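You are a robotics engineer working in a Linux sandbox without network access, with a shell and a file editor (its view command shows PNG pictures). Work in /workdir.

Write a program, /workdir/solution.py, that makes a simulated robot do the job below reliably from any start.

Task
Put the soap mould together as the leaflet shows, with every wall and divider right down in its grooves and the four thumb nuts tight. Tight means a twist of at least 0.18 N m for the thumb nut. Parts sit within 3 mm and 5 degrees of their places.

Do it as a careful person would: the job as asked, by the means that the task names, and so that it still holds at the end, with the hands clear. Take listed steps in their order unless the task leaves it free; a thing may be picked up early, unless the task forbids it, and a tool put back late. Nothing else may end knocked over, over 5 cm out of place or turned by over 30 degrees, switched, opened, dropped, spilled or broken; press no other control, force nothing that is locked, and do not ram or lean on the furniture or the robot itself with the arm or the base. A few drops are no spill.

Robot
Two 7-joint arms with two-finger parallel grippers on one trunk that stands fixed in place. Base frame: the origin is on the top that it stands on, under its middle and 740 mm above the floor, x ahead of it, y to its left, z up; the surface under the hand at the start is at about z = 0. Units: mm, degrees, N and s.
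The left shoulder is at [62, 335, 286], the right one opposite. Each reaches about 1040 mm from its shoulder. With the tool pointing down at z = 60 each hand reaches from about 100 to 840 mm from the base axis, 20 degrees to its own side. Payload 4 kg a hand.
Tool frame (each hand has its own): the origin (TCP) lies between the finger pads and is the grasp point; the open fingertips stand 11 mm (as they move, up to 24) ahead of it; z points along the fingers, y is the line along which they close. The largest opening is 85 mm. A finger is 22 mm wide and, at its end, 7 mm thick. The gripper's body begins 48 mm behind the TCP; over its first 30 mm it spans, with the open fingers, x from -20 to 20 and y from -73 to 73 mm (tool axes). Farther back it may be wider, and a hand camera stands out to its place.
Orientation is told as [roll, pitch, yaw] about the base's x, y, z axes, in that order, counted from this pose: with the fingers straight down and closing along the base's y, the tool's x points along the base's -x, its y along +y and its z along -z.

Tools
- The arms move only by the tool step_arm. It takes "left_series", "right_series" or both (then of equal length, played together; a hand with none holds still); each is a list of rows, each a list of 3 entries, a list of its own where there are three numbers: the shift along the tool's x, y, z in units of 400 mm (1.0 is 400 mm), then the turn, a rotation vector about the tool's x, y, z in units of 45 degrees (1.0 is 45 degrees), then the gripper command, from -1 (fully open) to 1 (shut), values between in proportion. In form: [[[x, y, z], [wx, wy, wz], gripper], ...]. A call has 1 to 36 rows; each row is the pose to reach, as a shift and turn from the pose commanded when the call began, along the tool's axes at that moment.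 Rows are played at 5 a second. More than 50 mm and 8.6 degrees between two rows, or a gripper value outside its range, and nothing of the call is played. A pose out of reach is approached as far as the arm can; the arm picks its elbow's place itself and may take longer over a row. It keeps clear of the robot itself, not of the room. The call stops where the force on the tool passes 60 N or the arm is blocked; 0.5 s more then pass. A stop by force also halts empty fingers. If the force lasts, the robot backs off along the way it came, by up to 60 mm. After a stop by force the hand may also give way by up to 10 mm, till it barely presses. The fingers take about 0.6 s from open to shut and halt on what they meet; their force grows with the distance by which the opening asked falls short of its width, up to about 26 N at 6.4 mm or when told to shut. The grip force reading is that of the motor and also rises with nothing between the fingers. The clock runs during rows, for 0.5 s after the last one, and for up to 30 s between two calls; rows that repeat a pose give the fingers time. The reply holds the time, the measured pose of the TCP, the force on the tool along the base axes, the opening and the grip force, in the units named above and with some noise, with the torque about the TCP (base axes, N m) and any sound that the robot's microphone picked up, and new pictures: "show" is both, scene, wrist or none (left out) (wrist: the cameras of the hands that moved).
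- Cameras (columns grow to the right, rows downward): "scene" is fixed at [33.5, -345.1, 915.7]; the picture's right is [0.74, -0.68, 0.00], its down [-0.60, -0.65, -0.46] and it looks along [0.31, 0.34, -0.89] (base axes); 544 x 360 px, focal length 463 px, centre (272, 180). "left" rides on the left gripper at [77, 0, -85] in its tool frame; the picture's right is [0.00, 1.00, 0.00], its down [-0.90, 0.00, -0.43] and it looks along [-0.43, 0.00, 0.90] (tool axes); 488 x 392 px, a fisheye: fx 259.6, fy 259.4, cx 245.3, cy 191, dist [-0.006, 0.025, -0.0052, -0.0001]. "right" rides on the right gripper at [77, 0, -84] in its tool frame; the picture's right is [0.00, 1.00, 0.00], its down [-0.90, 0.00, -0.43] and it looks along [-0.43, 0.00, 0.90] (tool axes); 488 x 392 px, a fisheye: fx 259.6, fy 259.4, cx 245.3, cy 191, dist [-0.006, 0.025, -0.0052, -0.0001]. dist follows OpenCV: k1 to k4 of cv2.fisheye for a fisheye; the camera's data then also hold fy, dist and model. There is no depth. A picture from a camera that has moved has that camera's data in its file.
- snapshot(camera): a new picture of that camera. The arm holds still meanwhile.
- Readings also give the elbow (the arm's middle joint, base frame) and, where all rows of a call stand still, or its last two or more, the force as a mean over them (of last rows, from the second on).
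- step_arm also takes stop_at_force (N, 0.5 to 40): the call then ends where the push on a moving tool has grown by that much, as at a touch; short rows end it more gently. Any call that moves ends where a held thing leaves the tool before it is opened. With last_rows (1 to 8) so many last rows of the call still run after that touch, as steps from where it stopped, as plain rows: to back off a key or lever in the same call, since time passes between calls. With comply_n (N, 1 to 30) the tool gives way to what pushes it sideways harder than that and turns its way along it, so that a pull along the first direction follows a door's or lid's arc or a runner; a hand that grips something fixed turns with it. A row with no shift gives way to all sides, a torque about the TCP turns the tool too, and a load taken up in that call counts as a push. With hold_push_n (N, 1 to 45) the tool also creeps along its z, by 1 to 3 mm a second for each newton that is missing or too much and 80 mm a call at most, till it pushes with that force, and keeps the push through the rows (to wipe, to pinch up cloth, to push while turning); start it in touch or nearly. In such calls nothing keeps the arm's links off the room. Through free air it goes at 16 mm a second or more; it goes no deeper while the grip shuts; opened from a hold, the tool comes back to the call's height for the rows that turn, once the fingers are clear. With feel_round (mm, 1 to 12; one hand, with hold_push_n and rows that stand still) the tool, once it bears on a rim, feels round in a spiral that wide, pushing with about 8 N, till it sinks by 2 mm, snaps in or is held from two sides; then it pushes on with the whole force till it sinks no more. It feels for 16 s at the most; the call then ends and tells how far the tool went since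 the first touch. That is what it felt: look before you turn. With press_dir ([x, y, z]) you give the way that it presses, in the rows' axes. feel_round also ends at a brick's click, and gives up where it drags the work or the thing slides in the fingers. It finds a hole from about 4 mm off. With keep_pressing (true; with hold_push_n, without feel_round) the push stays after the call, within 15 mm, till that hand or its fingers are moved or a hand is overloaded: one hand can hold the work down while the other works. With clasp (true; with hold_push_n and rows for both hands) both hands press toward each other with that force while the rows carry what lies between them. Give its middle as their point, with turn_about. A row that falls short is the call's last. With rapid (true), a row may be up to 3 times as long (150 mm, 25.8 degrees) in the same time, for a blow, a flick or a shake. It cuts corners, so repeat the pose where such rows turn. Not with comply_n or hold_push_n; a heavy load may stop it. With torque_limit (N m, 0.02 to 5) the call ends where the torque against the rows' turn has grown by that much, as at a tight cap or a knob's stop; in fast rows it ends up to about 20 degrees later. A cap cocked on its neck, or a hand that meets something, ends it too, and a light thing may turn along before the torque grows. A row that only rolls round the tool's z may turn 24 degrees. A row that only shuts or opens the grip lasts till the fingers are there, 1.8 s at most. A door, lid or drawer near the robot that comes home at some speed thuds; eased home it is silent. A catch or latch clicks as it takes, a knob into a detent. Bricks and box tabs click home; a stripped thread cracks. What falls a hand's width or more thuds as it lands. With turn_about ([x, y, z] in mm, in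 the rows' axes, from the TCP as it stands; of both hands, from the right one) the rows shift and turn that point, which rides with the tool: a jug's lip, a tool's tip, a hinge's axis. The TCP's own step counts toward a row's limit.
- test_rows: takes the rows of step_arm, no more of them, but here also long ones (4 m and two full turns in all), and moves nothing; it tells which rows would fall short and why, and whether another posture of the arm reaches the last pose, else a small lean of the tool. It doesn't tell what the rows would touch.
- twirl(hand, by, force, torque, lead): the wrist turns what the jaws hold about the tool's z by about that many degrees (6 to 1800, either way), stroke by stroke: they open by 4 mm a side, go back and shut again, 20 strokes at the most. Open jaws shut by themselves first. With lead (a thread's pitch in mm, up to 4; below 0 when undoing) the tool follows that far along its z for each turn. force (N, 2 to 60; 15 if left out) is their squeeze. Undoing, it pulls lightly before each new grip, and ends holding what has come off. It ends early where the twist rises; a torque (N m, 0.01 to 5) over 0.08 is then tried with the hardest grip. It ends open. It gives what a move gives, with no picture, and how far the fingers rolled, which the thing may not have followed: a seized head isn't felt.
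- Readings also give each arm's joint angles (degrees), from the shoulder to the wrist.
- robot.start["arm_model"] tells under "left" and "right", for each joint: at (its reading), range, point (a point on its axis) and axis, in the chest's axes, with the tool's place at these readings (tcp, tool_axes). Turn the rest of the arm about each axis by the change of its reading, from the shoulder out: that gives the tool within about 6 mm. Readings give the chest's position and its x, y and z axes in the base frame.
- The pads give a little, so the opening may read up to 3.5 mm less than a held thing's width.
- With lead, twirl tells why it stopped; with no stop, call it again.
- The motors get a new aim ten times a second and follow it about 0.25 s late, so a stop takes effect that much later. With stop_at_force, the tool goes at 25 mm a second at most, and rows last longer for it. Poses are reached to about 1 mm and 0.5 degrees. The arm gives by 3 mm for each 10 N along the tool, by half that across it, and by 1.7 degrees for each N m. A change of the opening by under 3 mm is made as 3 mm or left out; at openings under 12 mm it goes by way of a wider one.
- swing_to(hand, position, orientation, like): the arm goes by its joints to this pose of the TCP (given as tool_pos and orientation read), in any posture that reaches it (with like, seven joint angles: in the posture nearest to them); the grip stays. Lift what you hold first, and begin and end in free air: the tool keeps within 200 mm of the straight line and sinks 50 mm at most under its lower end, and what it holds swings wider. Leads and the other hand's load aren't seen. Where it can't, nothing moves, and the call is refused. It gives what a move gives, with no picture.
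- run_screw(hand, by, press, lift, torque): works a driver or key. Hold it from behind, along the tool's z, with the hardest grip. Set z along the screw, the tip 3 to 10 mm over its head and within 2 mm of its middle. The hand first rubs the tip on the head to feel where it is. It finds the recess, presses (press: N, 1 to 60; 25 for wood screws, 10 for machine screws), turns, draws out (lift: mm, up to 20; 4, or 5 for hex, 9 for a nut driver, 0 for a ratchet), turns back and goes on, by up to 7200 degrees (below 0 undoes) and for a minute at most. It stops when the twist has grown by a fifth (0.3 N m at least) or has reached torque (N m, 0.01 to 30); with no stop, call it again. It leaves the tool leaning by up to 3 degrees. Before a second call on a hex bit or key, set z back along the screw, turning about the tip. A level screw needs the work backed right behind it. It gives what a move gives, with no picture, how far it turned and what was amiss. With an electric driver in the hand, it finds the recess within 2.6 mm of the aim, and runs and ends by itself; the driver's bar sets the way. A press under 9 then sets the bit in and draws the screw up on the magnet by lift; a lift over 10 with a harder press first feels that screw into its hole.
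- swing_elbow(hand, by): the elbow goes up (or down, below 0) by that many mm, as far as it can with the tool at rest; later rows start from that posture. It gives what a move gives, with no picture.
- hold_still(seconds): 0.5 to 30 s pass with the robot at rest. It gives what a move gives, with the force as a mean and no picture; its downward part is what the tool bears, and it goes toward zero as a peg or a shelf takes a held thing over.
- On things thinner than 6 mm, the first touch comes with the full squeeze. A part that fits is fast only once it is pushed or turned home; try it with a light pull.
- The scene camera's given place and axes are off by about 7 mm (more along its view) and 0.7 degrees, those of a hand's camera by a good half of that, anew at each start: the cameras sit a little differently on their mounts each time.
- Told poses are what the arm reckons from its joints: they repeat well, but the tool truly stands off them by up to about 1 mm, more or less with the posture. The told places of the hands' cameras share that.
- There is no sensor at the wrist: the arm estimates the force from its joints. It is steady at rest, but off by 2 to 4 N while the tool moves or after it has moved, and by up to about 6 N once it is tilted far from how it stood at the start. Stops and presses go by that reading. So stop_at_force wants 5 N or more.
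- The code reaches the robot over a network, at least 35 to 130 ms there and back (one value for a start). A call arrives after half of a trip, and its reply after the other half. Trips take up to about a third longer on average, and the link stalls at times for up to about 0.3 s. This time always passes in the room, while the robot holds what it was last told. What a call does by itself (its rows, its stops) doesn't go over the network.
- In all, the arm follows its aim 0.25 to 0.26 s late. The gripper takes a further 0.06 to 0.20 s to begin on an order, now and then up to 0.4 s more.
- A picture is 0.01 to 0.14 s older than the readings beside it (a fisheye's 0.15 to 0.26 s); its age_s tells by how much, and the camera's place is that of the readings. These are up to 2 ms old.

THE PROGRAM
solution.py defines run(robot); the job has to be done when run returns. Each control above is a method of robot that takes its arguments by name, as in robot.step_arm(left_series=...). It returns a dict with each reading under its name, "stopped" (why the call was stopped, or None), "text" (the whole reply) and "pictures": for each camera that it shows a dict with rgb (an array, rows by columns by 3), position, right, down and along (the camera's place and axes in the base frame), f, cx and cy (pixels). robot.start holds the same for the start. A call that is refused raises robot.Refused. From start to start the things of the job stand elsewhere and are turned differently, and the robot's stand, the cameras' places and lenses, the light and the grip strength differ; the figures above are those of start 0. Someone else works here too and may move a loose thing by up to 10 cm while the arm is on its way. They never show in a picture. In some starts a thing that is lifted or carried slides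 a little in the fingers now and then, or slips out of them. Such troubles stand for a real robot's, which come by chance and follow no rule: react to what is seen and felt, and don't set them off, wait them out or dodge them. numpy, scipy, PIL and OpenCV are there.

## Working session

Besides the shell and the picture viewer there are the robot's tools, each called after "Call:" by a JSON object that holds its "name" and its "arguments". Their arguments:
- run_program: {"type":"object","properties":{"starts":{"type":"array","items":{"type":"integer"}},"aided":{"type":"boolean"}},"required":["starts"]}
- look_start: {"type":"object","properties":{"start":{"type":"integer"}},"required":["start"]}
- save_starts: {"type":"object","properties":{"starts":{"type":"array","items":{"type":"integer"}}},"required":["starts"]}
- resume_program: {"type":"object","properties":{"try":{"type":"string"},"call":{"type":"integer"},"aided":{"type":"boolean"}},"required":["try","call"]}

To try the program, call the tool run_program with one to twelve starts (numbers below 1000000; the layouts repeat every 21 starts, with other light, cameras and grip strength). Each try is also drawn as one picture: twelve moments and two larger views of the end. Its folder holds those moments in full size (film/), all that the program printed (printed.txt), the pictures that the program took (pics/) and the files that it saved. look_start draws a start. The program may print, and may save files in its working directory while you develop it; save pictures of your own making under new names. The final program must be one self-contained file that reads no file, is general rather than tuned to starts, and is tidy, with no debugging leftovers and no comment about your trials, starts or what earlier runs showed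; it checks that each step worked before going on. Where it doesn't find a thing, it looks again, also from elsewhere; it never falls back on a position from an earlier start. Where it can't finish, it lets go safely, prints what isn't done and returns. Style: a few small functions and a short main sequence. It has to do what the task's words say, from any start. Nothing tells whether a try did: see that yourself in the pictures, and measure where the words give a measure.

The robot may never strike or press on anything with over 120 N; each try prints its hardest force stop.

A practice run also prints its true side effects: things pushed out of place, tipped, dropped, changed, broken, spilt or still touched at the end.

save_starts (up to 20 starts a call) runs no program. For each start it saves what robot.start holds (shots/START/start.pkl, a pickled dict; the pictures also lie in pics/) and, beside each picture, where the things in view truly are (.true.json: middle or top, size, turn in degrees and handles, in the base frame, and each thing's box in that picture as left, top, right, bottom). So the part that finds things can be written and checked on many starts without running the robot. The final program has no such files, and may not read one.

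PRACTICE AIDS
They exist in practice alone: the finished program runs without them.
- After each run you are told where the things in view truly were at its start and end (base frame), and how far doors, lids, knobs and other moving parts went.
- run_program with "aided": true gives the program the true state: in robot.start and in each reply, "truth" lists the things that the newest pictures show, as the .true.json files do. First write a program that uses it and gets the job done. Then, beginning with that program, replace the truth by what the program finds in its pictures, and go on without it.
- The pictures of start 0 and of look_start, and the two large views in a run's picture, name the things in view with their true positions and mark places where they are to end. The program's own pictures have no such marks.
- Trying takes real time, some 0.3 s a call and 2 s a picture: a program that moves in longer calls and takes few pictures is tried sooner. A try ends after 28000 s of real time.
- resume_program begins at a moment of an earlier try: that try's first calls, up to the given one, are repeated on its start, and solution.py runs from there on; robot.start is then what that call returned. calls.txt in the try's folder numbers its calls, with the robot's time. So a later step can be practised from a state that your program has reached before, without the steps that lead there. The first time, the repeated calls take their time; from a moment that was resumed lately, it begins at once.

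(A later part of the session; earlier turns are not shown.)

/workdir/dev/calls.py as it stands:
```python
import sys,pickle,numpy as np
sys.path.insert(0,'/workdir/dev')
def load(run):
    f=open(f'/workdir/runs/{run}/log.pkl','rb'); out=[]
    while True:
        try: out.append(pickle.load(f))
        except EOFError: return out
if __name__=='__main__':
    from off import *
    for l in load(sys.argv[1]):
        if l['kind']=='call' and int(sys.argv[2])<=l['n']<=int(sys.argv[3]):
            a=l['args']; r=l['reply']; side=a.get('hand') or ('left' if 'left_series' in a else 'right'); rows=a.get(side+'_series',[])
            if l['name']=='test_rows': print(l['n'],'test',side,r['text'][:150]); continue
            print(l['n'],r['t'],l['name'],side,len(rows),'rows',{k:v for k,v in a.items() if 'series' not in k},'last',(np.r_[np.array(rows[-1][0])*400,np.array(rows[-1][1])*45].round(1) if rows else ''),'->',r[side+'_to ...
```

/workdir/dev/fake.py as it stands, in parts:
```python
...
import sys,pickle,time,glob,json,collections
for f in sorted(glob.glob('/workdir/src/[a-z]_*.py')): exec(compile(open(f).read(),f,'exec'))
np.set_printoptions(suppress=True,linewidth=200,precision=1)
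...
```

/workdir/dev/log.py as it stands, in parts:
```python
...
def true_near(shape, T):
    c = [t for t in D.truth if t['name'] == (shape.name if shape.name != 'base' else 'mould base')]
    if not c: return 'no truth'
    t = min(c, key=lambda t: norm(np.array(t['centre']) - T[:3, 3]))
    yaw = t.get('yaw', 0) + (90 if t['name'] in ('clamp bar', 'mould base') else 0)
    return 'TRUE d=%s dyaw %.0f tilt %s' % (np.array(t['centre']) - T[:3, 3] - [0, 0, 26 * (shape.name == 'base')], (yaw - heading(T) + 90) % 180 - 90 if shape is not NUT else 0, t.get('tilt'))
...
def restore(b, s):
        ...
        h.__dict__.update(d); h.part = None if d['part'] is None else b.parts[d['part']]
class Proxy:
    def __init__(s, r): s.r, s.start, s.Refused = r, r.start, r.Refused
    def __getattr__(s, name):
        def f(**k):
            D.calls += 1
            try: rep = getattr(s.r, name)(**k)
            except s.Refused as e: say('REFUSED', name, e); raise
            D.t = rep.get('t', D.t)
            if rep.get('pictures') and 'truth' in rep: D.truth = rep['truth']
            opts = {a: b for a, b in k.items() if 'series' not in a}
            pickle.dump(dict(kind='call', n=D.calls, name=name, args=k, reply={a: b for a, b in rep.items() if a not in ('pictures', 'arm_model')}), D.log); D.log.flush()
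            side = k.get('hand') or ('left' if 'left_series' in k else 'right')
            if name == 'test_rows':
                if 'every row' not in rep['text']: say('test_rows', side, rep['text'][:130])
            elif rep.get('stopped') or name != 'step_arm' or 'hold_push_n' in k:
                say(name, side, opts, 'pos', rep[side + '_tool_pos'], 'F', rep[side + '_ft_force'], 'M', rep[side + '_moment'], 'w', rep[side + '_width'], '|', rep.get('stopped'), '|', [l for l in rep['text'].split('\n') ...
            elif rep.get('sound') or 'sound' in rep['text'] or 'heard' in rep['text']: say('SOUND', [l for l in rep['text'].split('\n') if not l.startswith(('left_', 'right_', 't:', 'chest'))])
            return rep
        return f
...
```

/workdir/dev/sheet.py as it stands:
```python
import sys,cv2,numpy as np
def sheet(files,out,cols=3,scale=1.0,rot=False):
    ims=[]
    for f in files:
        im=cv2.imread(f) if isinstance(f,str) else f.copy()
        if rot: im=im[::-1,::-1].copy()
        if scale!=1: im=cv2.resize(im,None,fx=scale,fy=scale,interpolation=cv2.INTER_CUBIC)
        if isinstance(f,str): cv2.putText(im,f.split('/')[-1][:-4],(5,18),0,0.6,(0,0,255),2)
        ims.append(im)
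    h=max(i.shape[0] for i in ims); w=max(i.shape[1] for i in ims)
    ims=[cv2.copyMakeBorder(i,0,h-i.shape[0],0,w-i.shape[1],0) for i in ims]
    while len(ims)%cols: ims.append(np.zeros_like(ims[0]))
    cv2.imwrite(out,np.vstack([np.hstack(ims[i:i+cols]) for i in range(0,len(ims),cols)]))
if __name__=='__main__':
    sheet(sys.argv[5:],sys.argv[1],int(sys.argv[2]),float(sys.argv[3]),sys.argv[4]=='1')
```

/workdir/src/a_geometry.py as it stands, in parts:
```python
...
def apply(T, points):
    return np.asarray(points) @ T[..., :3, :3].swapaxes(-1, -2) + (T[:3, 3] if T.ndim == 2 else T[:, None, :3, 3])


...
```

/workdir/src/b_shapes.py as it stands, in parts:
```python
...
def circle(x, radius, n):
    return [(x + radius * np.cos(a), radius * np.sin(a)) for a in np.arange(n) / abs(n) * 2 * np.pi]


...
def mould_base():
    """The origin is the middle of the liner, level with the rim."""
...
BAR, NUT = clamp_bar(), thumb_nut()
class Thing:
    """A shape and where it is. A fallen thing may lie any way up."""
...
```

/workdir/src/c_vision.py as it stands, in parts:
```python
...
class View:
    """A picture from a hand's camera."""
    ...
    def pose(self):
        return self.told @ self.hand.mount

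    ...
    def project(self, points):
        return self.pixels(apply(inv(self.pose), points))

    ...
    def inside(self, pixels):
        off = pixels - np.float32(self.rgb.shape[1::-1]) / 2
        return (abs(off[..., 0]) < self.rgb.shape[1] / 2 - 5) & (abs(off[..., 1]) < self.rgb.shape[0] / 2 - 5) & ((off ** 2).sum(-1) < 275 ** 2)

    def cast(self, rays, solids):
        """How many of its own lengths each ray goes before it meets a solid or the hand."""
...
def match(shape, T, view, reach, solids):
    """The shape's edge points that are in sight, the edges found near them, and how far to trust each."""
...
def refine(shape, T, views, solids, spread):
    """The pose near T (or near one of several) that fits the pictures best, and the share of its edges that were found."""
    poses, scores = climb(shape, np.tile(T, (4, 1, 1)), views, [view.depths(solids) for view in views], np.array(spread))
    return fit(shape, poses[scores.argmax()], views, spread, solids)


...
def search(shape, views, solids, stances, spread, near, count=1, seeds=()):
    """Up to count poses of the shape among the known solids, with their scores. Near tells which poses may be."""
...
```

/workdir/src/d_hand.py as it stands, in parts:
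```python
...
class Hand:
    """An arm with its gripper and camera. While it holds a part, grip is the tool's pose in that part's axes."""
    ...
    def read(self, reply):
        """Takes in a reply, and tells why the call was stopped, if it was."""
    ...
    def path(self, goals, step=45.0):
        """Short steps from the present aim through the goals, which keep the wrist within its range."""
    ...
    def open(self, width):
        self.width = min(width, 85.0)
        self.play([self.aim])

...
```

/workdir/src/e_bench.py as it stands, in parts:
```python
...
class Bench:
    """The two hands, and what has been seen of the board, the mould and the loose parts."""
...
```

```bash
cd /workdir; cat > dev/dg.sh <<'E'
#!/bin/bash
# dg.sh run from to [width]
awk -v a=$2 -v b=$3 '$1+0>=a && $1+0<=b' /workdir/runs/$1/diag.txt | sed -E -e 's/"(right|left) joints allow[^"]*",? ?//; s/\{.hand.: .(right|left)., //; s/, .press_dir.: \[[^]]*\]//; s/; the commanded pose[^|]*//; s/stopped in row ([0-9]+) \((right|left) hand\): /r\1 /; s/the force on the tool changed by as much as was asked/TOUCH/; s/ +/ /g; s/M \[[^]]*\] //; s/TRUE d=/T/; s/step_arm //; s/\| \[\]//' | cut -c1-${4:-200}
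E
chmod +x dev/dg.sh; dev/dg.sh 012_start1 0 110 | grep -v "search" | head -50
```

```text
 0 0.0 take_stock
 0 0.0 survey
 22 40.2 calibrate right
 30 59.8 -> calibrate [409.9 140.6 27. -0.1 0. ] T[ 0.1 -0.6 0. ] dyaw 0 tilt 0
 30 59.8 calibrate left
 39 79.0 -> calibrate [409.9 139.3 27. -0.1 0. ] T[ 0.1 0.7 -0. ] dyaw 0 tilt 0
 39 79.0 -> take_stock board [856. 300. 9.] [380. 90. 4.5 90. 0. ] mounts [-1.6 0.9 1.3 0.3 -0.4 0. ] [-0.8 -0.7 -2.1 0.2 -0.5 -0.2] rss 160 cpu 31.8
 39 79.0 install long wall 2 setbacks 0
 39 79.0 pick long wall [380.6 316.4 34. 0.1 0. ] 
 40 79.0 -> choose_pick left grip [ 0. 0. 16.8 0. 0. 180. ] roll -8 tilt 0
 44 113.1 -> relocate [380.5 316. 34. -0.2 0. ] T[-0.5 0. -0. ] dyaw 0 tilt 0 grooves 0.98 other 0.01
 45 113.1 -> choose_pick left grip [ 0. 0. 16.8 0. 0. 180. ] roll -8 tilt 0
 48 120.3 -> grasp width 14.0 off [0.1 0. 0.1 0. 0.1 0. ]
 51 122.5 put left [-71.5 0. 19. -90. 0. ] roll 50
 53 126.1 mould [53] q 0.99 moved [ 0.5 0.2 -0. ] T[-0.5 0.5 -0. ] dyaw 0 tilt 0
 53 126.1 -> refine long wall [53] q 0.89 moved [ 0. -0.3 -0.3 -0. 0. -0.1] T[-0.2 0. 0.4] dyaw 0 tilt 0
 55 128.2 mould [55] q 0.92 moved [-0.3 0.5 -0. ] T[-0.1 0. 0. ] dyaw 0 tilt 0
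 55 128.2 -> refine long wall [55] q 0.87 moved [-0. 0. 0.2 -0. 0. -0. ] T[-0.1 0.1 -0.4] dyaw 0 tilt 0
 57 132.5 left {'stop_at_force': 7} pos [339.3, 139.9, 62.6] F [-0.4, -0.5, 0.4] w 14.0 | r12 TOUCH
 57 132.5 let go at [-71.1 -0.1 18.8 -89.8 0. ] F [-0.4, -0.5, 0.4] w 14.0
 59 134.2 misfit
 63 138.5 mould [61, 63] q 0.83 moved [-0.1 -0.4 0.1] T[-0. 0.5 0. ] dyaw 0 tilt 0
 63 138.5 -> refine long wall [61, 63] q 0.91 moved [-0.1 1.2 -0.3 2.4 -0.1 -0.1] T[-0.7 0.3 0.3] dyaw 0 tilt 0
 63 138.5 -> misfit [-0.1 1.2 -0.3 2.4 -0.1 -0.1]
 63 138.5 install long wall 1 setbacks 0
 63 138.5 pick long wall [ 380.5 369.5 34. -179.5 0. ] 
 64 138.5 -> choose_pick left grip [ 0. 0. 16.8 0. 0. 0. ] roll 1 tilt 0
 68 145.7 -> relocate [380.4 369.6 34. -0.1 0. ] T[-0.4 0.4 0. ] dyaw 0 tilt 0 grooves 0.94 other 0.00
 69 145.7 -> choose_pick left grip [ 0. 0. 16.8 0. 0. 180. ] roll 1 tilt 0
 72 152.7 -> grasp width 14.0 off [ 0.4 0. 0.1 0. -0.1 0. ]
 75 154.8 put left [71.5 0. 19. 90. 0. ] roll -120
 77 158.8 mould [77] q 0.99 moved [ 0.1 0.1 -0.2] T[-0.2 0.4 0. ] dyaw 0 tilt 0
 77 158.8 -> refine long wall [77] q 0.79 moved [-0. -0.3 -0.8 -0. 0. -0.5] T[-0.6 0.2 0.7] dyaw -0 tilt 0
 79 160.9 mould [79] q 0.97 moved [-0.1 -0. -0. ] T[-0.1 0.4 0. ] dyaw 0 tilt 0
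 79 160.9 -> refine long wall [79] q 0.71 moved [-0. 0.1 -1.3 -0. -0. -0.1] T[-0.3 0.8 1.7] dyaw 1 tilt 0
 81 165.3 left {'stop_at_force': 7} pos [481.8, 139.1, 66.2] F [-1.0, -1.1, 1.7] w 14.0 | r12 TOUCH
 81 165.3 let go at [71.8 -0.7 20.4 90.2 0.6] F [-1.0, -1.1, 1.7] w 14.0
 83 167.1 misfit
 87 171.0 mould [85, 87] q 0.87 moved [0.1 0. 0. ] T[-0.2 0.4 -0. ] dyaw 0 tilt 0
 87 171.0 -> refine long wall [85, 87] q 0.79 moved [-0.6 -0.1 3.6 -0.6 1.3 0.3] T[-0.8 0.3 -0.6] dyaw -0 tilt 1
 87 171.0 -> misfit [-0.6 -0.1 3.6 -0.6 1.3 0.3]
 87 171.0 press
 90 176.5 left {'stop_at_force': 15} pos [482.4, 139.3, 98.4] F [-0.1, 0.3, 1.7] w 0.0 | r9 TOUCH
 91 177.2 misfit
 95 181.3 mould [93, 95] q 0.88 moved [-0.1 0.2 0. ] T[-0.1 0.2 -0. ] dyaw 0 tilt 0
 95 181.3 -> refine long wall [93, 95] q 0.81 moved [-0.7 -0.2 3.5 -0.5 1.4 0.3] T[-0.8 0.2 -0.5] dyaw -0 tilt 1
 95 181.3 -> misfit [-0.7 -0.2 3.5 -0.5 1.4 0.3]
 95 181.3 press
 98 186.9 left {'stop_at_force': 15} pos [482.0, 139.3, 98.4] F [0.5, 0.0, 0.9] w 0.0 | r9 TOUCH
 99 187.7 misfit
```

```bash
cd /workdir; dev/dg.sh 012_start3 110 172 | grep -v "mould \[" | head -28 | cut -c1-170; echo; dev/dg.sh 012_start7 266 297 | grep -v "mould \[" | head -22| cut -c1-170
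```

```text
 110 215.3 put left [ 0. -104.4 19. 0. 0. ] roll -55
 112 217.9 -> refine end wall [112] q 0.52 moved [-0. 0.5 -6.5 0. 0. -0.1] T[ 1.1 -0.8 6.5] dyaw -0 tilt 0
 114 219.9 -> refine end wall [114] q 0.47 moved [-0. -0.6 5.1 -0. -0. -0. ] T[ 0.8 -0.3 0.9] dyaw -0 tilt 0
 116 224.8 left {'stop_at_force': 7} pos [310.1, 36.2, 111.5] F [0.3, -1.7, 1.7] w 12.0 | r14 TOUCH
 117 229.8 left {'hold_push_n': 8, 'feel_round': 3} pos [308.8, 36.5, 69.1] F [-0.2, -1.2, 1.0] w 12.0 | r3 it sank and bears again, or is held from two sides| ['the left
 117 229.8 let go at [ -0.4 -104.2 18.6 -0. 0.6] F [-0.2, -1.2, 1.0] w 12.0
 119 231.8 misfit
 123 236.3 -> refine end wall [121, 123] q 0.91 moved [ 0.1 -0.6 7.7 -1.1 2.5 0.3] T[ 0.1 -0.1 -1.7] dyaw -0 tilt 1
 123 236.3 -> misfit [ 0.1 -0.6 7.7 -1.1 2.5 0.3]
 123 236.3 press
 126 242.3 left {'stop_at_force': 15} pos [277.8, 35.7, 100.5] F [1.0, -1.1, 0.8] w 0.0 | r12 TOUCH
 127 243.1 misfit
 131 247.4 -> refine end wall [129, 131] q 0.82 moved [-0.7 -0.6 7.6 -1. 1.3 0.2] T[ 0.7 -0.1 -1.6] dyaw -0 tilt 1
 131 247.4 -> misfit [-0.7 -0.6 7.6 -1. 1.3 0.2]
 131 247.4 press
 134 253.5 left {'stop_at_force': 15} pos [308.8, 35.6, 100.2] F [-0.8, -1.9, 1.3] w 0.0 | r11 TOUCH
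 135 254.3 misfit
 139 258.4 -> refine end wall [137, 139] q 0.91 moved [ 0.1 -0.4 7.6 -0.8 2.5 0.4] T[ 0.1 -0.1 -1.6] dyaw -0 tilt 1
 139 258.4 -> misfit [ 0.1 -0.4 7.6 -0.8 2.5 0.4]
 139 258.4 MISHAP in install the end wall is not right down
 140 260.3 install end wall 2 setbacks 1
 140 260.3 pick end wall [308.9 36.1 53.6 0.3 2.6] fallen
 141 260.3 -> choose_pick left grip [ 0. 0. 16.9 0. 0. 180. ] roll -54 tilt 3
 145 264.6 -> search end wall [143, 145] [397.1 105. 103.2 90.6 7.8] 0.29
 145 264.6 -> relocate [393.8 104.3 52. 90.2 0. ] T[-84.8 -68.3 -0. ] dyaw 90 tilt 1 grooves 0.15 other 0.15
 145 264.6 MISHAP in choose_pick no hand can get at the end wall
 146 267.4 install end wall 2 setbacks 2
 146 267.4 pick end wall [ 202.6 -149.6 34. -179.7 0. ] 

 266 484.2 -> choose_pick right grip [ 0. 0. 18.2 0. 0. 0. ] roll 19 tilt 0
 269 491.3 -> grasp width 24.0 off [ 0.1 0. -0.1 0. -0. 0. ]
 272 493.9 put right [ 0. 104. 50. 180. 0.] roll 74
 274 498.2 -> refine clamp bar [274] q 0.69 moved [ 0. -0.7 10.8 -0. 0. -0.1] T[ 4.8 -1.3 -9.9] dyaw -0 tilt 0
 276 500.6 -> refine clamp bar [276] q 0.58 moved [ 0. -0.1 0.3 -0. 0. -0. ] T[ 4.4 -1.6 -10.2] dyaw -0 tilt 0
 278 506.3 right {'stop_at_force': 7} pos [400.1, 244.5, 94.8] F [0.1, 1.4, 0.2] w 24.0 | r19 TOUCH
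 279 523.5 right {'hold_push_n': 8, 'feel_round': 3} pos [399.0, 244.9, 94.3] F [1.6, 0.2, 6.2] w 24.0 | None | ['the right tool went since the first touch: [-0.9, 0.1, -
 279 523.5 let go at [ -1.1 104.3 60.1 -179.7 0.3] F [1.6, 0.2, 6.2] w 24.0
 281 525.9 MISHAP in put the right hand did not get where it should: None
 282 526.8 install clamp bar 1 setbacks 1
 282 526.8 pick clamp bar [ 398.9 245.7 87.1 -179.2 0.3] 
 284 531.6 -> choose_pick left grip [ 0. 0. 18.2 0. 0. 0. ] roll -21 tilt 0
 288 538.0 -> search clamp bar [286, 288] [ 345. 130.9 87.1 -179.2 0.3] -0.11
 288 538.0 MISHAP in relocate the clamp bar is not where it was
 289 540.0 install clamp bar 1 setbacks 2
 289 540.0 look_around clamp bar [ 398.9 245.7 87.1 -179.2 0.3]
 297 550.6 -> search clamp bar [291, 293] [ 449.9 -329.2 25. 96.3 0. ] 0.00 cpu 2.1
 297 550.6 -> search clamp bar [291, 293] [393.8 9.8 40.1 -0.1 110.3] 0.53 cpu 2.0
 297 550.6 pick clamp bar [ 393.8 9.8 40.1 -178.2 69.7] fallen
 297 550.6 MISHAP in choose_pick no hand can get at the clamp bar
 297 550.6 install clamp bar 1 setbacks 3
 297 550.6 pick clamp bar [ 393.8 9.8 40.1 -178.2 69.7] fallen
```

```bash
cd /workdir; cat > dev/rep.py <<'E'
"""Loads a logged run for offline work."""
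import sys,pickle,time,glob,types
sys.path.insert(0,'/workdir/dev')
for f in sorted(glob.glob('/workdir/src/[a-z]_*.py')): exec(compile(open(f).read(),f,'exec'))
_src=open('/workdir/dev/log.py').read(); exec(_src[:_src.index('class Proxy')])
from sheet import sheet
from calls import load
class Run:
    def __init__(s,name):
        s.name=name; s.log=load(name); s.views={l['n']:l for l in s.log if l['kind']=='view'}; s.calls={l['n']:l for l in s.log if l['kind']=='call'}
    def bench(s,n):
        b=Bench.__new__(Bench); b.mould=Thing(mould_base(),None); b.setbacks=0; b.hands=[Hand.__new__(Hand),Hand.__new__(Hand)]
        st=s.views[n]['state']
        if st['board'] is None: st=dict(st,board=(np.array([860,300,9.]),np.eye(4)))
        restore(b,st); r=s.calls[n]['reply']
        for h,side,k in zip(b.hands,('left','right'),(1,-1)):
            h.side,h.sense=side,k; h.shoulder=np.array([62,335*k,286.]); p,h.part=h.part,None; h.read(r); h.part=p
        return b
    def view(s,n,b=None):
        l=s.views[n]; b=b or s.bench(n); h=b.hands[l['side']=='right']; h.opening=l['opening']
        pic=dict(l['pic']); pic['rgb']=cv2.imdecode(pic['rgb'],1); v=View(pic,h); v.n=n; v.truth=l['truth']; v.tag=l['tag']; return v
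def truth_near(truth,shape,T):
    c=[t for t in truth if t['name']==(shape.name if shape.name!='base' else 'mould base')]
    return min(c,key=lambda t:norm(np.array(t['centre'])-T[:3,3])) if c else None
def draw(v,items,scale=1,solids=(),crop=None):
    im=cv2.resize(v.rgb[...,::-1],None,fx=scale,fy=scale,interpolation=cv2.INTER_CUBIC); P=[]
    for s,T in items:
        m=match(s,T,v,1.5,solids); p=v.project(apply(T,m[0])); P+=list(p)
        for q,f,n,st in zip(p,m[1],m[2],m[4]):
            cv2.circle(im,tuple(np.int32((q+.5)*scale)),1 if scale>1 else 0,(0,255,0) if abs((q-f)@n)<.8 and st>.5 else (0,0,255),-1)
    if crop:
        c=np.int32(np.mean(P,0)*scale); h=crop*scale//2; c=np.clip(c,h,np.array(im.shape[1::-1])-h); im=im[c[1]-h:c[1]+h,c[0]-h:c[0]+h].copy()
    cv2.putText(im,str(v.n),(5,18),0,0.6,(0,0,255),2)
    return im
E
python3 - <<'E'
import sys; sys.path.insert(0,'/workdir/dev')
from rep import *
r=Run('012_start3')
ims=[draw(r.view(n),[],1) for n in (114,121,123,143)]
sheet(ims,'/workdir/v/t.png',2,1.4)
E
```

```text
(no output)
```

View /workdir/v/t.png

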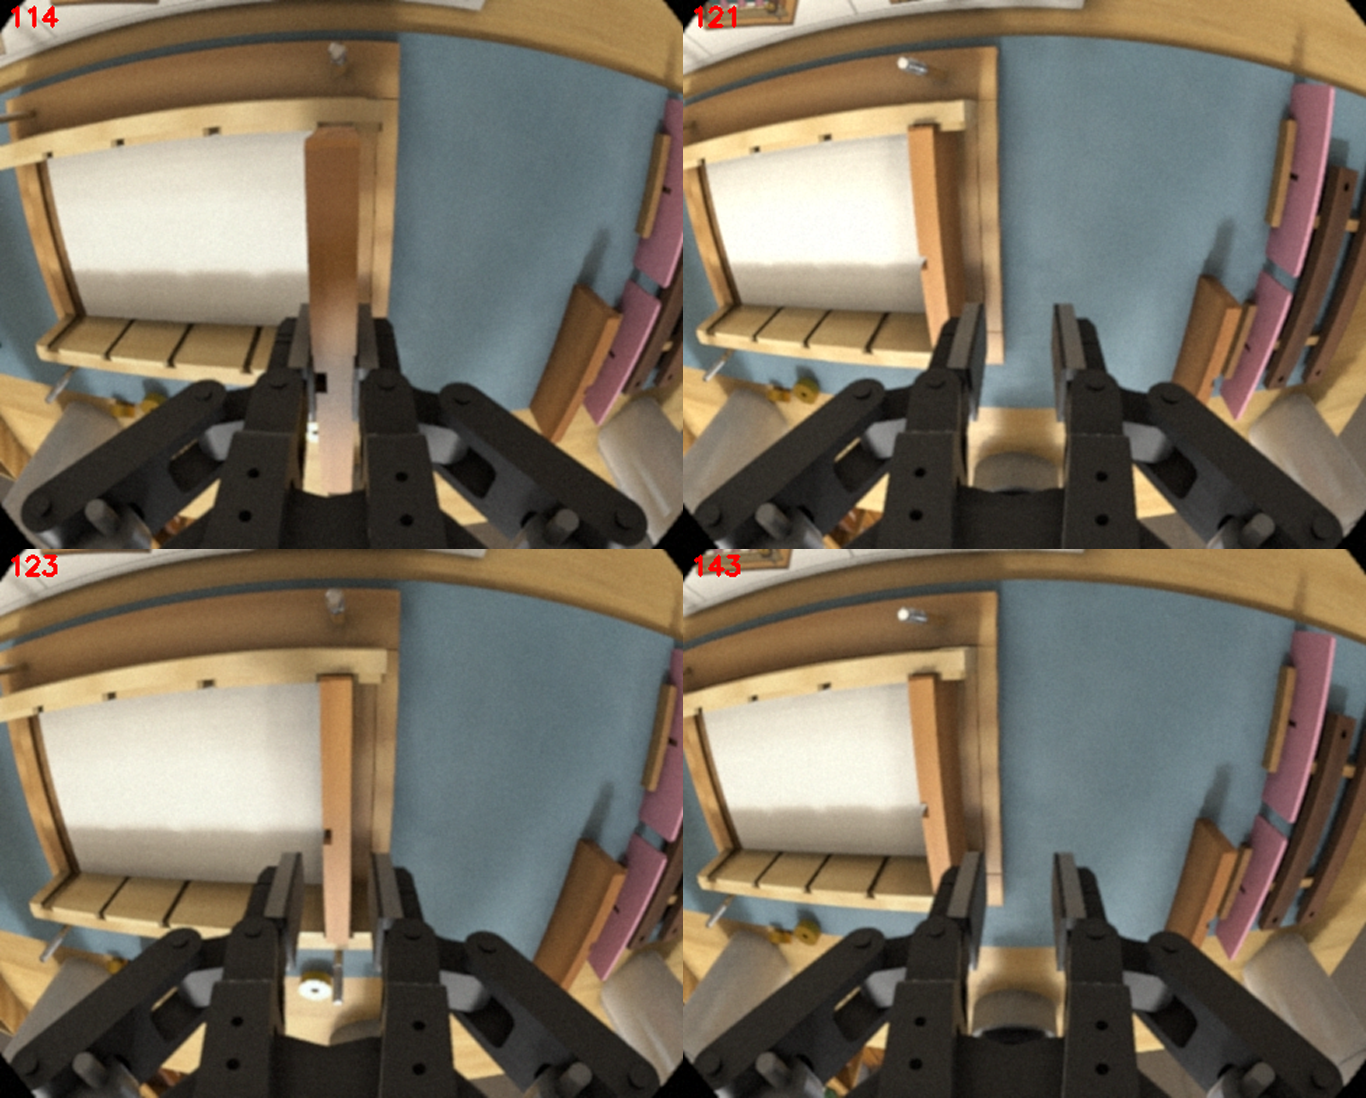

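```bash
cd /workdir; python3 - <<'E'
import sys; sys.path.insert(0,'/workdir/dev')
from rep import *
r=Run('012_start3'); ims=[]
ns=[n for n in r.views if n<100]
print([(n,r.views[n]['tag'][:3]) for n in ns])
M=r.bench(114).mould.pose
cands=[]
for n in ns:
    v=r.view(n)
    if n<20: continue
    for c in [(66,104),(66,-104),(-66,104),(-66,-104)]:
        P=apply(M,[*c,0]); p=v.project(P)
        if v.inside(p) and v.cast((P-v.pose[:3,3])[None],[])[0]>1 and n<56: cands.append((norm(P-v.pose[:3,3]),n,p))
for d,n,p in sorted(cands,key=lambda c:c[0])[:6]:
    v=r.view(n); im=cv2.getRectSubPix(v.rgb[...,::-1].copy(),(70,70),tuple(map(float,p))); im=cv2.resize(im,None,fx=5,fy=5,interpolation=cv2.INTER_CUBIC); cv2.putText(im,'%d %.0f'%(n,d),(5,18),0,0.6,(0,0,255),2); ims.append(im)
sheet(ims,'/workdir/v/t.png',3,1)
E
dev/dg.sh 012_start0 40 178 | grep -v "mould \[\|search\|choose_pick\|misfit$" | cut -c1-150 | head -48
```

```text
[(3, 'sur'), (5, 'sur'), (7, 'sur'), (9, 'sur'), (11, 'sur'), (14, 'sur'), (16, 'sur'), (18, 'sur'), (20, 'sur'), (22, 'sur'), (24, 'cal'), (26, 'cal'), (28, 'cal'), (30, 'cal'), (33, 'cal'), (35, 'cal'), (37, 'cal'), (39, 'cal'), (42, 'pic'), (44, 'pic'), (53, 'put'), (55, 'put'), (61, 'mis'), (63, 'mis'), (66, 'pic'), (68, 'pic'), (71, 'pic'), (73, 'pic'), (76, 'pic'), (78, 'pic'), (87, 'put'), (89, 'put'), (96, 'mis'), (98, 'mis')]
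 44 113.7 -> relocate [372.2 315.5 34. 0.7 0. ] T[ 0.8 -0.5 -0. ] dyaw 0 tilt 0 grooves 0.99 other 0.02
 48 120.9 -> grasp width 14.0 off [-0.4 0. 0.3 0. 0. -0. ]
 51 123.3 put left [-71.5 0. 19. -90. 0. ] roll 49
 53 127.3 -> refine long wall [53] q 0.75 moved [-0. -0.3 -5. -0. -0. -0.4] T[ 0.2 -1.2 -0.6] dyaw 1 tilt 0
 55 129.5 -> refine long wall [55] q 0.86 moved [-0. -0.1 2.2 -0. 0. 0.2] T[ 0.5 -0.6 -2.3] dyaw 0 tilt 0
 57 133.7 left {'stop_at_force': 7} pos [334.6, 139.6, 67.7] F [-0.7, 0.9, 0.5] w 14.0 | r12 TOUCH
 58 140.1 left {'hold_push_n': 8, 'feel_round': 3} pos [334.0, 138.4, 67.5] F [1.0, -0.1, 0.3] w 14.0 | r3 it sank and bears again, or is held from tw
 58 140.1 let go at [-71.4 -1. 21.2 -90.5 0.5] F [1.0, -0.1, 0.3] w 14.0
 64 146.2 -> refine long wall [62, 64] q 0.87 moved [ 0.4 2.6 0.9 5.2 0.1 -0.2] T[-2. -0.9 -0.9] dyaw 0 tilt 0
 64 146.2 -> misfit [ 0.4 2.6 0.9 5.2 0.1 -0.2]
 64 146.2 MISHAP in install the long wall is not right down
 65 148.2 install long wall 2 setbacks 1
 65 148.2 pick long wall [336. 138.9 46.9 -89.4 5.2] fallen
 70 153.0 -> relocate [331.7 213.5 52.1 90.3 3.8] T[ 2.3 -75.5 -6.1] dyaw 1 tilt 0 grooves 0.12 other 0.04
 75 161.0 -> relocate [332.4 120.1 55.3 90.5 2.9] T[ 1.6 17.9 -9.3] dyaw 1 tilt 0 grooves 0.05 other 0.10
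 80 167.9 -> relocate [333.1 138.4 52.2 90.7 2.3] T[ 0.9 -0.4 -6.2] dyaw 0 tilt 0 grooves 0.01 other 0.40
 84 175.4 -> grasp width 14.0 off [ 0. 0. -0.1 0. -0.2 0. ]
 87 177.7 put left [71.5 0. 19. 90. 0. ] roll 59
 89 180.3 -> refine long wall [89] q 0.54 moved [ 0. 0.2 -5.5 -0. -0. 0. ] T[-0.8 -0.9 -0.5] dyaw 0 tilt 1
 91 182.5 -> refine long wall [91] q 0.63 moved [ 0. 0.1 0.9 0. -0. -0. ] T[ 0.1 -0.9 -1.6] dyaw 0 tilt 1
 93 186.9 left {'stop_at_force': 7} pos [476.7, 140.8, 68.9] F [0.6, -0.8, 0.5] w 14.0 | r12 TOUCH
 93 186.9 let go at [71.4 -0.3 20.3 90. 0.4] F [0.6, -0.8, 0.5] w 14.0
 99 193.1 -> refine long wall [97, 99] q 0.55 moved [0.4 0.7 1.6 1.7 0.6 0.1] T[ 0.3 -1.5 -1.6] dyaw 0 tilt 0
 99 193.1 -> misfit [0.4 0.7 1.6 1.7 0.6 0.1]
 99 193.1 install long wall 1 setbacks 0
 99 193.1 pick long wall [372.1 370. 34. 0.6 0. ] 
 104 202.1 -> relocate [371.6 369.5 34. 0.7 0. ] T[ 0.4 -0.5 -0. ] dyaw 0 tilt 0 grooves 0.99 other 0.04
 108 209.2 -> grasp width 14.0 off [-0.4 0. 0.1 0. 0.1 0. ]
 110 211.5 left {} pos [370.9, 370.2, 172.7] F [-0.1, -0.2, -1.3] w 0.0 | r3 the held thing left the tool
 110 211.5 MISHAP in pick a long wall slipped out of the fingers
 110 211.5 install long wall 1 setbacks 1
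 110 211.5 look_around long wall [371.3 370.3 156. 0.8 0.3]
 118 222.2 pick long wall [373.9 345.6 17.4 1.7 88.3] fallen
 123 232.2 -> relocate [373.5 345.5 17.3 0.8 84.8] T[ 0.5 -1.5 -1.3] dyaw 0 tilt 90 grooves 0.00 other 0.86
 127 240.1 -> grasp width 50.4 off [ 0.5 -0. -1. 0. 0.2 0. ]
 129 242.5 hand_over left
 136 256.6 -> refine long wall [133, 135] q 0.57 moved [ 1.4 1.5 -0.9 -4.9 -1. 0. ] T[0.3 0.4 0.1] dyaw -0 tilt 130
 139 262.5 -> grasp width 14.0 off [ 0.5 0. 0.4 0. -0.2 0. ]
 139 262.5 let go at [ 64.3 -128.5 187.9 -146.5 49.4] F [-1.4, 0.8, 0.0] w 50.4
 143 270.2 put right [-71.5 0. 19. -90. 0. ] roll -16
 145 274.4 -> refine long wall [145] q 0.66 moved [ 0. -1.5 1.1 -0. 0. -0.3] T[ 0.3 2.3 -0.7] dyaw -0 tilt 179
 147 276.6 -> refine long wall [147] q 0.68 moved [ 0. -0.6 -4.8 0. -0. -0. ] T[1.2 2.3 3. ] dyaw 0 tilt 179
 149 280.9 right {'stop_at_force': 7} pos [335.6, 138.0, 68.9] F [-0.9, 0.4, 0.1] w 14.0 | r12 TOUCH
 150 289.8 right {'hold_push_n': 8, 'feel_round': 3} pos [333.2, 138.8, 61.5] F [-0.5, 0.0, -0.9] w 14.0 | r3 it sank and bears again, or is held from
 150 289.8 let go at [-73.7 1.4 14.3 -90.2 0.9] F [-0.5, 0.0, -0.9] w 14.0
 156 296.4 -> refine long wall [154, 156] q 0.57 moved [-0.4 0. 0.3 0.7 0.1 -0. ] T[ 0.1 0.9 -0.3] dyaw 0 tilt 180
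 156 296.4 -> misfit [-0.4 0. 0.3 0.7 0.1 -0. ]
 156 296.4 install end wall 2 setbacks 0
```

View /workdir/v/t.png

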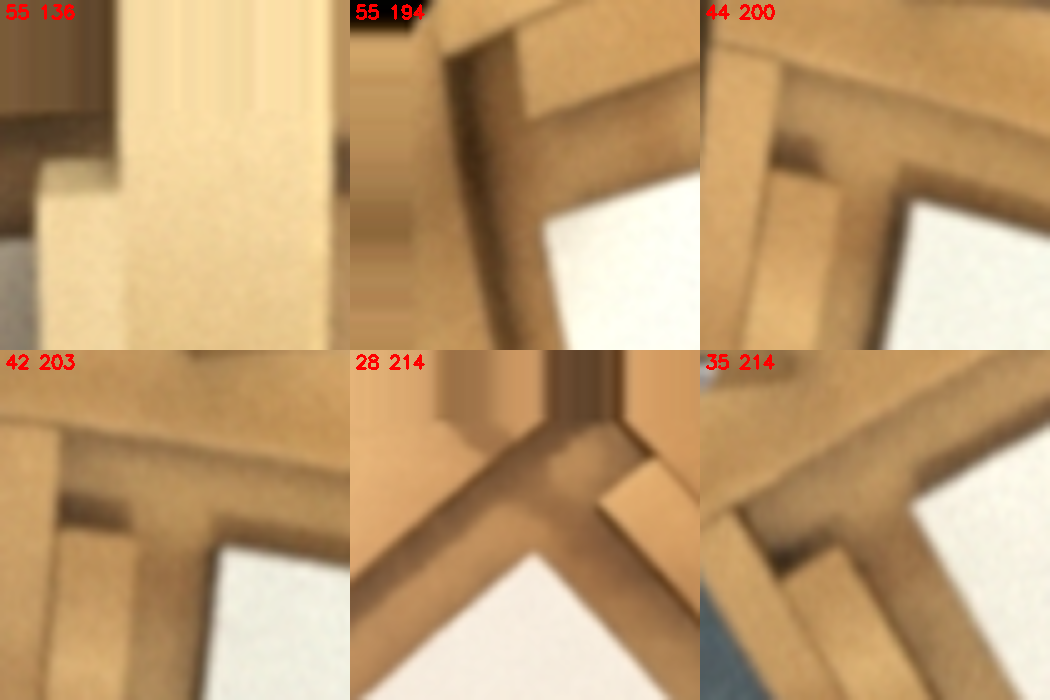

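```bash
cd /workdir; cat > dev/puts.py <<'E'
import sys,re,glob
for f in sorted(glob.glob(f'/workdir/runs/{sys.argv[1]}_start*/diag.txt')):
    out=[]; cur=None
    for l in open(f):
        if m:=re.search(r' install (\w)\w* (\w)\w* \d',l): name=(m[1]+m[2]).upper()
        if ' put ' in l and 'MISHAP' not in l: cur=[name+l.split('put ')[1][0]]; out.append(cur)
        if cur is None: continue
        if 'feel_round' in l:
            m=re.search(r'first touch: \[([^\]]*)\]',l); cur.append('F(%s)'%(','.join('%.0f'%float(x) for x in m[1].split(',')) if m else '?'))
        if ' press' in l and 'press_dir' not in l: cur.append('P')
        if m:=re.search(r'-> misfit \[([^\]]*)\]',l): v=[float(x) for x in m[1].split()]; cur.append('z%.1f'%v[2]+('' if max(abs(v[0]),abs(v[1]))<1.5 else '[%.0f,%.0f]'%tuple(v[:2])))
        if 'MISHAP' in l: cur.append('!')
        if ' install ' in l and 'MISHAP' not in l or ' tighten ' in l: cur=None
    print(f.split('/')[3][4:],' | '.join(' '.join(c) for c in out))
E
python3 dev/puts.py 012; grep -c "pick .* \[" runs/012_*/diag.txt | tr '\n' ' '; grep -h "relocate \[" runs/012_start{2,7,9,13}/diag.txt | sed -E 's/.*TRUE d=//; s/ +/ /g; s/grooves.*//' | tr '\n' ';' | sed 's/ dyaw -\?0 tilt 0//g'
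```

```text
start0 LWl F(-1,-1,-0) z0.9[0,3] ! | LWl z1.6 | LWr F(-2,1,-7) z0.3 | EWr F(0,4,-0) ! | EWr F(-0,-1,-23) !
start1 LWl z-0.3 | LWl z3.6 P z3.5 P z3.5 !
start13 LWl F(-1,-1,-3) z0.7 | LWl z0.6 | EWl z1.1 | EWl z0.9 | LDl z1.4 | SDl z1.1 | SDr z1.8 | SDr z1.0 | CBr F(0,-3,-26) z0.7[-1,2] | CBr z-0.3 | TNr F(-3,-1,-8) z1.9 | TNr F(-2,-2,-8) z1.5 | TNr ! | TNr ! | TNr ! | TNr ! | TNr ! | TNr F(4,-2,-2) ! | TNr ! ! ! !
start16 
start2 LWl F(-1,2,-5) z0.3 | LWl z0.2 | EWl F(-3,1,-1) z1.1 | EWl F(-1,-1,-0) z1.1 | LDl z0.9 | SDl z0.9 | SDr z-0.6 | SDr z1.1 | CBr z-0.1 | CBr z-0.3 | TNr F(2,-0,-8) z2.1 | TNr F(2,-1,-8) z1.9 | TNr F(3,-0,-8) z2.4 | TNl F(-7,3,-2) ! | TNl F(1,3,-4) !
start3 LWl z0.5 | LWl F(-3,1,-6) z0.2 | EWl F(-1,0,-42) z7.7 P z7.6 P z7.6 ! | EWl F(1,-0,-6) z0.4
start7 LWl z0.6 | LWl F(-1,2,-3) z0.5 | EWl F(1,1,-6) z1.2 | EWl F(-0,1,-6) z0.3 | LDl z0.2 | SDl z0.4 | SDr z1.1[-2,0] | SDr z-0.3 | CBr F(1,0,-0) z0.8 | CBr F(-1,0,-0) !
start9 LWl F(-1,1,-3) z0.7 | LWl z0.7 | EWl z1.9 | EWl z1.0 | LDl z0.4 | SDl z0.3 | SDl z0.8 | SDr z-0.4 | CBr z0.3 | CBr !
runs/012_start0/diag.txt:29 runs/012_start1/diag.txt:37 runs/012_start13/diag.txt:44 runs/012_start16/diag.txt:0 runs/012_start2/diag.txt:42 runs/012_start3/diag.txt:28 runs/012_start7/diag.txt:42 runs/012_start9/diag.txt:40 [-0.3 0.3 -0. ] ;[-0.2 0.6 -0. ] ;[-0.1 -0.1 -0. ] ;[ 0. -0. -0.] ;[-0.5 0.4 -0. ];[-0.6 0.6 -0. ];[ 1.7 -0.3 -0. ];[ 1.9 -0.5 0. ];[ 2. -0.6 -0. ];[ 2.2 -0.6 -0. ];[ 1.8 -0.1 -0. ];[ 2.3 0.2 -1.3];[ 1.5 -0.4 -2.6];[-0.8 1.2 -2.5];[-0.7 0.1 -0. ] ;[-0.2 0.1 -0. ] ;[-0.8 0.9 -0. ] ;[-0.6 1. -0. ] ;[0.2 0.3 0. ];[-0.5 0.4 -0. ];[ 2.5 -0.3 -0. ];[ 2.2 -0.1 -0. ];[ 2.1 -0.9 -0. ];[ 1.8 -1. -0. ];[ 0.3 0.1 -0. ] ;[-0.5 0.1 -0. ] ;[-0.6 -0.3 -0. ] ;[0. 0.1 0. ] ;[-0.2 0.1 -0. ];[-0. 0.1 -0.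 ];[-1. -0.1 -0. ];[2.2 0.6 0. ];[ 1.4 0.8 -0. ];[ 1.3 0.7 -0. ];[-0.2 0.1 -0. ] ;[-199.3 -41.5 12. ] ;[-158.9 64. 0. ] dyaw 90 tilt 0 ;[-160.3 -44.2 0. ] dyaw -90 tilt 0 ;[-0.4 -0.1 -0. ] ;[0.2 0.2 0. ] ;[0.4 0.4 0. ] ;[-0.8 0. -0. ];[-0.9 0. -0. ];[-1.4 -0.3 -0. ];[-1.2 -0.3 -0. ];[-1.2 -0.2 -0. ];[-1.1 -0.4 -0. ];[ 0.2 -0.2 -0.7];[-1.4 -0.4 -0. ];[-1.5 -0.3 -0. ];
```

```bash
cd /workdir; python3 - <<'E'
import sys; sys.path.insert(0,'/workdir/dev')
from rep import *
ims=[]
for name,ns in (('012_start2',(297,299,308,381,422)),('012_start13',None)):
    r=Run(name)
    if ns is None: ns=[n for n,l in r.views.items() if l['tag']=='put' and l['state']['hands'][1]['part'] is not None and l['state']['parts'][l['state']['hands'][1]['part']][0]=='thumb nut'][:3]
    for n in ns:
        b=r.bench(n); v=r.view(n,b); p=v.hand.part or [p for p in b.parts if p.shape is NUT and p.pose[2,3]>80][0]
        T,q=refine(NUT,p.pose,[v],[],(2,1,4,1,3,0))
        ims.append(draw(v,[(NUT,T)],3,crop=100))
sheet(ims,'/workdir/v/t.png',4,1)
E
```

```text
(no output)
```

View /workdir/v/t.png

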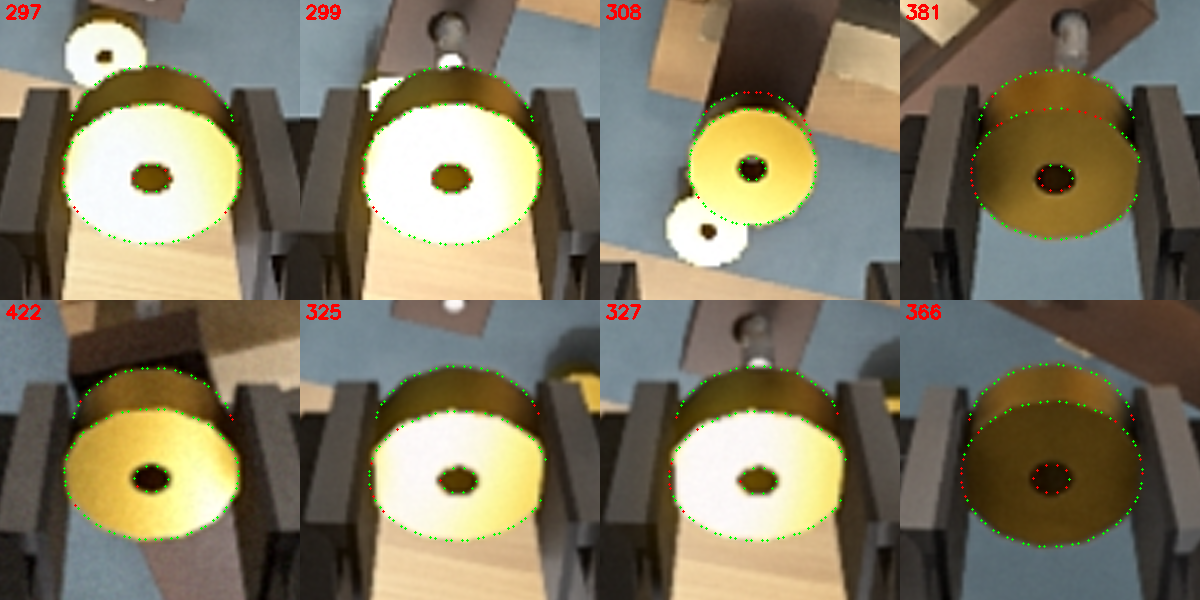

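```bash
cd /workdir; dev/dg.sh 012_start13 39 75 | grep -v "mould \[\|choose_pick\|misfit$" | cut -c1-190 | head -16; echo; awk '/install thumb nut 2/{f=1} f' runs/012_start13/diag.txt | grep -n "put\|MISHAP" | head -4 | cut -c1-150; python3 dev/calls.py 012_start13 412 416 j | cut -c1-420
```

```text
 39 75.5 -> calibrate [409.9 139.7 27. -0.3 0. ] T[0.1 0.3 0. ] dyaw 0 tilt 0
 39 75.5 -> search long wall [3, 5] [381.5 316.5 34. -0. 0. ] 0.39 [531.2 58.1 34. -89.9 0. ] 0.15 cpu 4.1
 39 75.5 -> search end wall [3, 5] [ 303.8 -149.3 34. -179.9 0. ] 0.46 [ 459.8 -149.1 34. 0.4 0. ] 0.44 cpu 4.0
 39 75.5 -> search long divider [3, 5] [381.3 425. 30. 0.1 0. ] 0.44 cpu 2.1
 39 75.5 -> search short divider [3, 5] [351.7 480.7 30. 179.6 0. ] 0.62 [ 307.4 -203.7 30. -180. 0. ] 0.53 [ 455.4 -203.7 30. 0.4 0. ] 0.50 cpu 5.2
 39 75.5 -> search clamp bar [3, 5] [ 361.5 -256.5 25. 0.1 0. ] 0.66 [ 361.4 -310.6 25. -179.7 0. ] 0.66 cpu 3.6
 39 75.5 -> search thumb nut [3, 5] [ 238.1 231.1 17. -144.3 4.8] 0.68 [256.2 50.4 17.9 62.8 3.5] 0.65 [255.7 180.9 17.6 -32.7 3.2] 0.63 [256.4 116.7 18. 136.6 9.2] 0.60 cpu 9.6
 39 75.5 -> take_stock board [852. 304. 9.] [386. 88. 4.5 90. 0. ] mounts [-1.5 0.7 -5.8 0.1 -0.5 0.1] [-1.9 4. 1.6 -0.4 -0.5 -0.3] rss 161 cpu 34.4
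 39 75.5 install long wall 2 setbacks 0
 39 75.5 pick long wall [381.5 316.5 34. -0. 0. ] 
 44 112.2 -> search long wall [42, 44] [380.6 316. 34. -0.4 0. ] 0.52
 44 112.2 -> relocate [380.2 315.9 34. -0.4 0. ] T[-0.2 0.1 -0. ] dyaw 0 tilt 0 grooves 0.96 other 0.04
 48 119.2 -> grasp width 14.0 off [-0. 0. 0.4 0. 0.1 -0. ]
 51 121.5 put left [-71.5 0. 19. -90. 0. ] roll 50
 53 125.2 -> refine long wall [53] q 0.93 moved [-0. -0.4 1.5 -0. -0. 0. ] T[ 0.1 0.5 -0.9] dyaw 0 tilt 0
 55 127.6 -> refine long wall [55] q 0.91 moved [-0. 0. -0.1 -0. -0. -0. ] T[ 0.6 0.1 -1.4] dyaw 0 tilt 0

8: 405 1114.7    put right [  94. -104.   70. -120.    0.] roll -5
11: 408 1118.8      MISHAP in put the right hand did not get where it should: None
13: 411 1120.4    put right [  94. -104.   70. -120.    0.] roll -5
16: 414 1123.2      MISHAP in put the right hand did not get where it should: None
412 1121.3 step_arm right 1 rows {} last [ 0.3 -0.5  0.1 -0.3  0.1 -0.1] -> [503.7, 38.2, 174.7] [1.2, 0.1, -120.0] w 27.6 F [0.4, -0.1, -1.6] J [39. 42. -3. 69.  3. 68. 18.] ["right joints allow a turn about the tool's z of: [230.0, -180.0]"]
413 1122.1 step_arm right 1 rows {'show': 'wrist'} last [-0.  0. -0. -0.  0. -0.] -> [503.7, 38.3, 175.0] [1.2, 0.1, -120.0] w 27.6 F [0.4, -0.2, -1.6] J [39. 42. -3. 69.  3. 68. 18.] ["right joints allow a turn about the tool's z of: [230.0, -180.0]"]
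414 1123.2 step_arm right 1 rows {} last [-0.6 -0.6 36.2  0.5  0.  -0.1] -> [504.4, 39.3, 144.1] [1.0, 0.7, -120.0] w 27.6 F [-0.2, -0.4, 7.8] J [38. 44. -3. 72.  3. 63. 18.] ["right joints allow a turn about the tool's z of: [230.0, -190.0]"]
415 1124.0 step_arm right 1 rows {} last [  0.4   0.5 -30.9   0.   -0.   -0. ] -> [503.2, 37.2, 169.2] [0.7, 0.2, -120.0] w 27.6 F [-0.2, -1.1, -2.7] J [38. 42. -3. 70.  3. 67. 18.] ["right joints allow a turn about the tool's z of: [230.0, -180.0]"]
416 1124.8 step_arm right 1 rows {} last [ 0.   0.1 -5.8  0.  -0.   0. ] -> [504.3, 38.1, 175.8] [0.8, 0.3, -120.0] w 27.6 F [0.4, -2.3, -2.3] J [38. 42. -3. 69.  3. 68. 18.] ["right joints allow a turn about the tool's z of: [230.0, -180.0]"]
```

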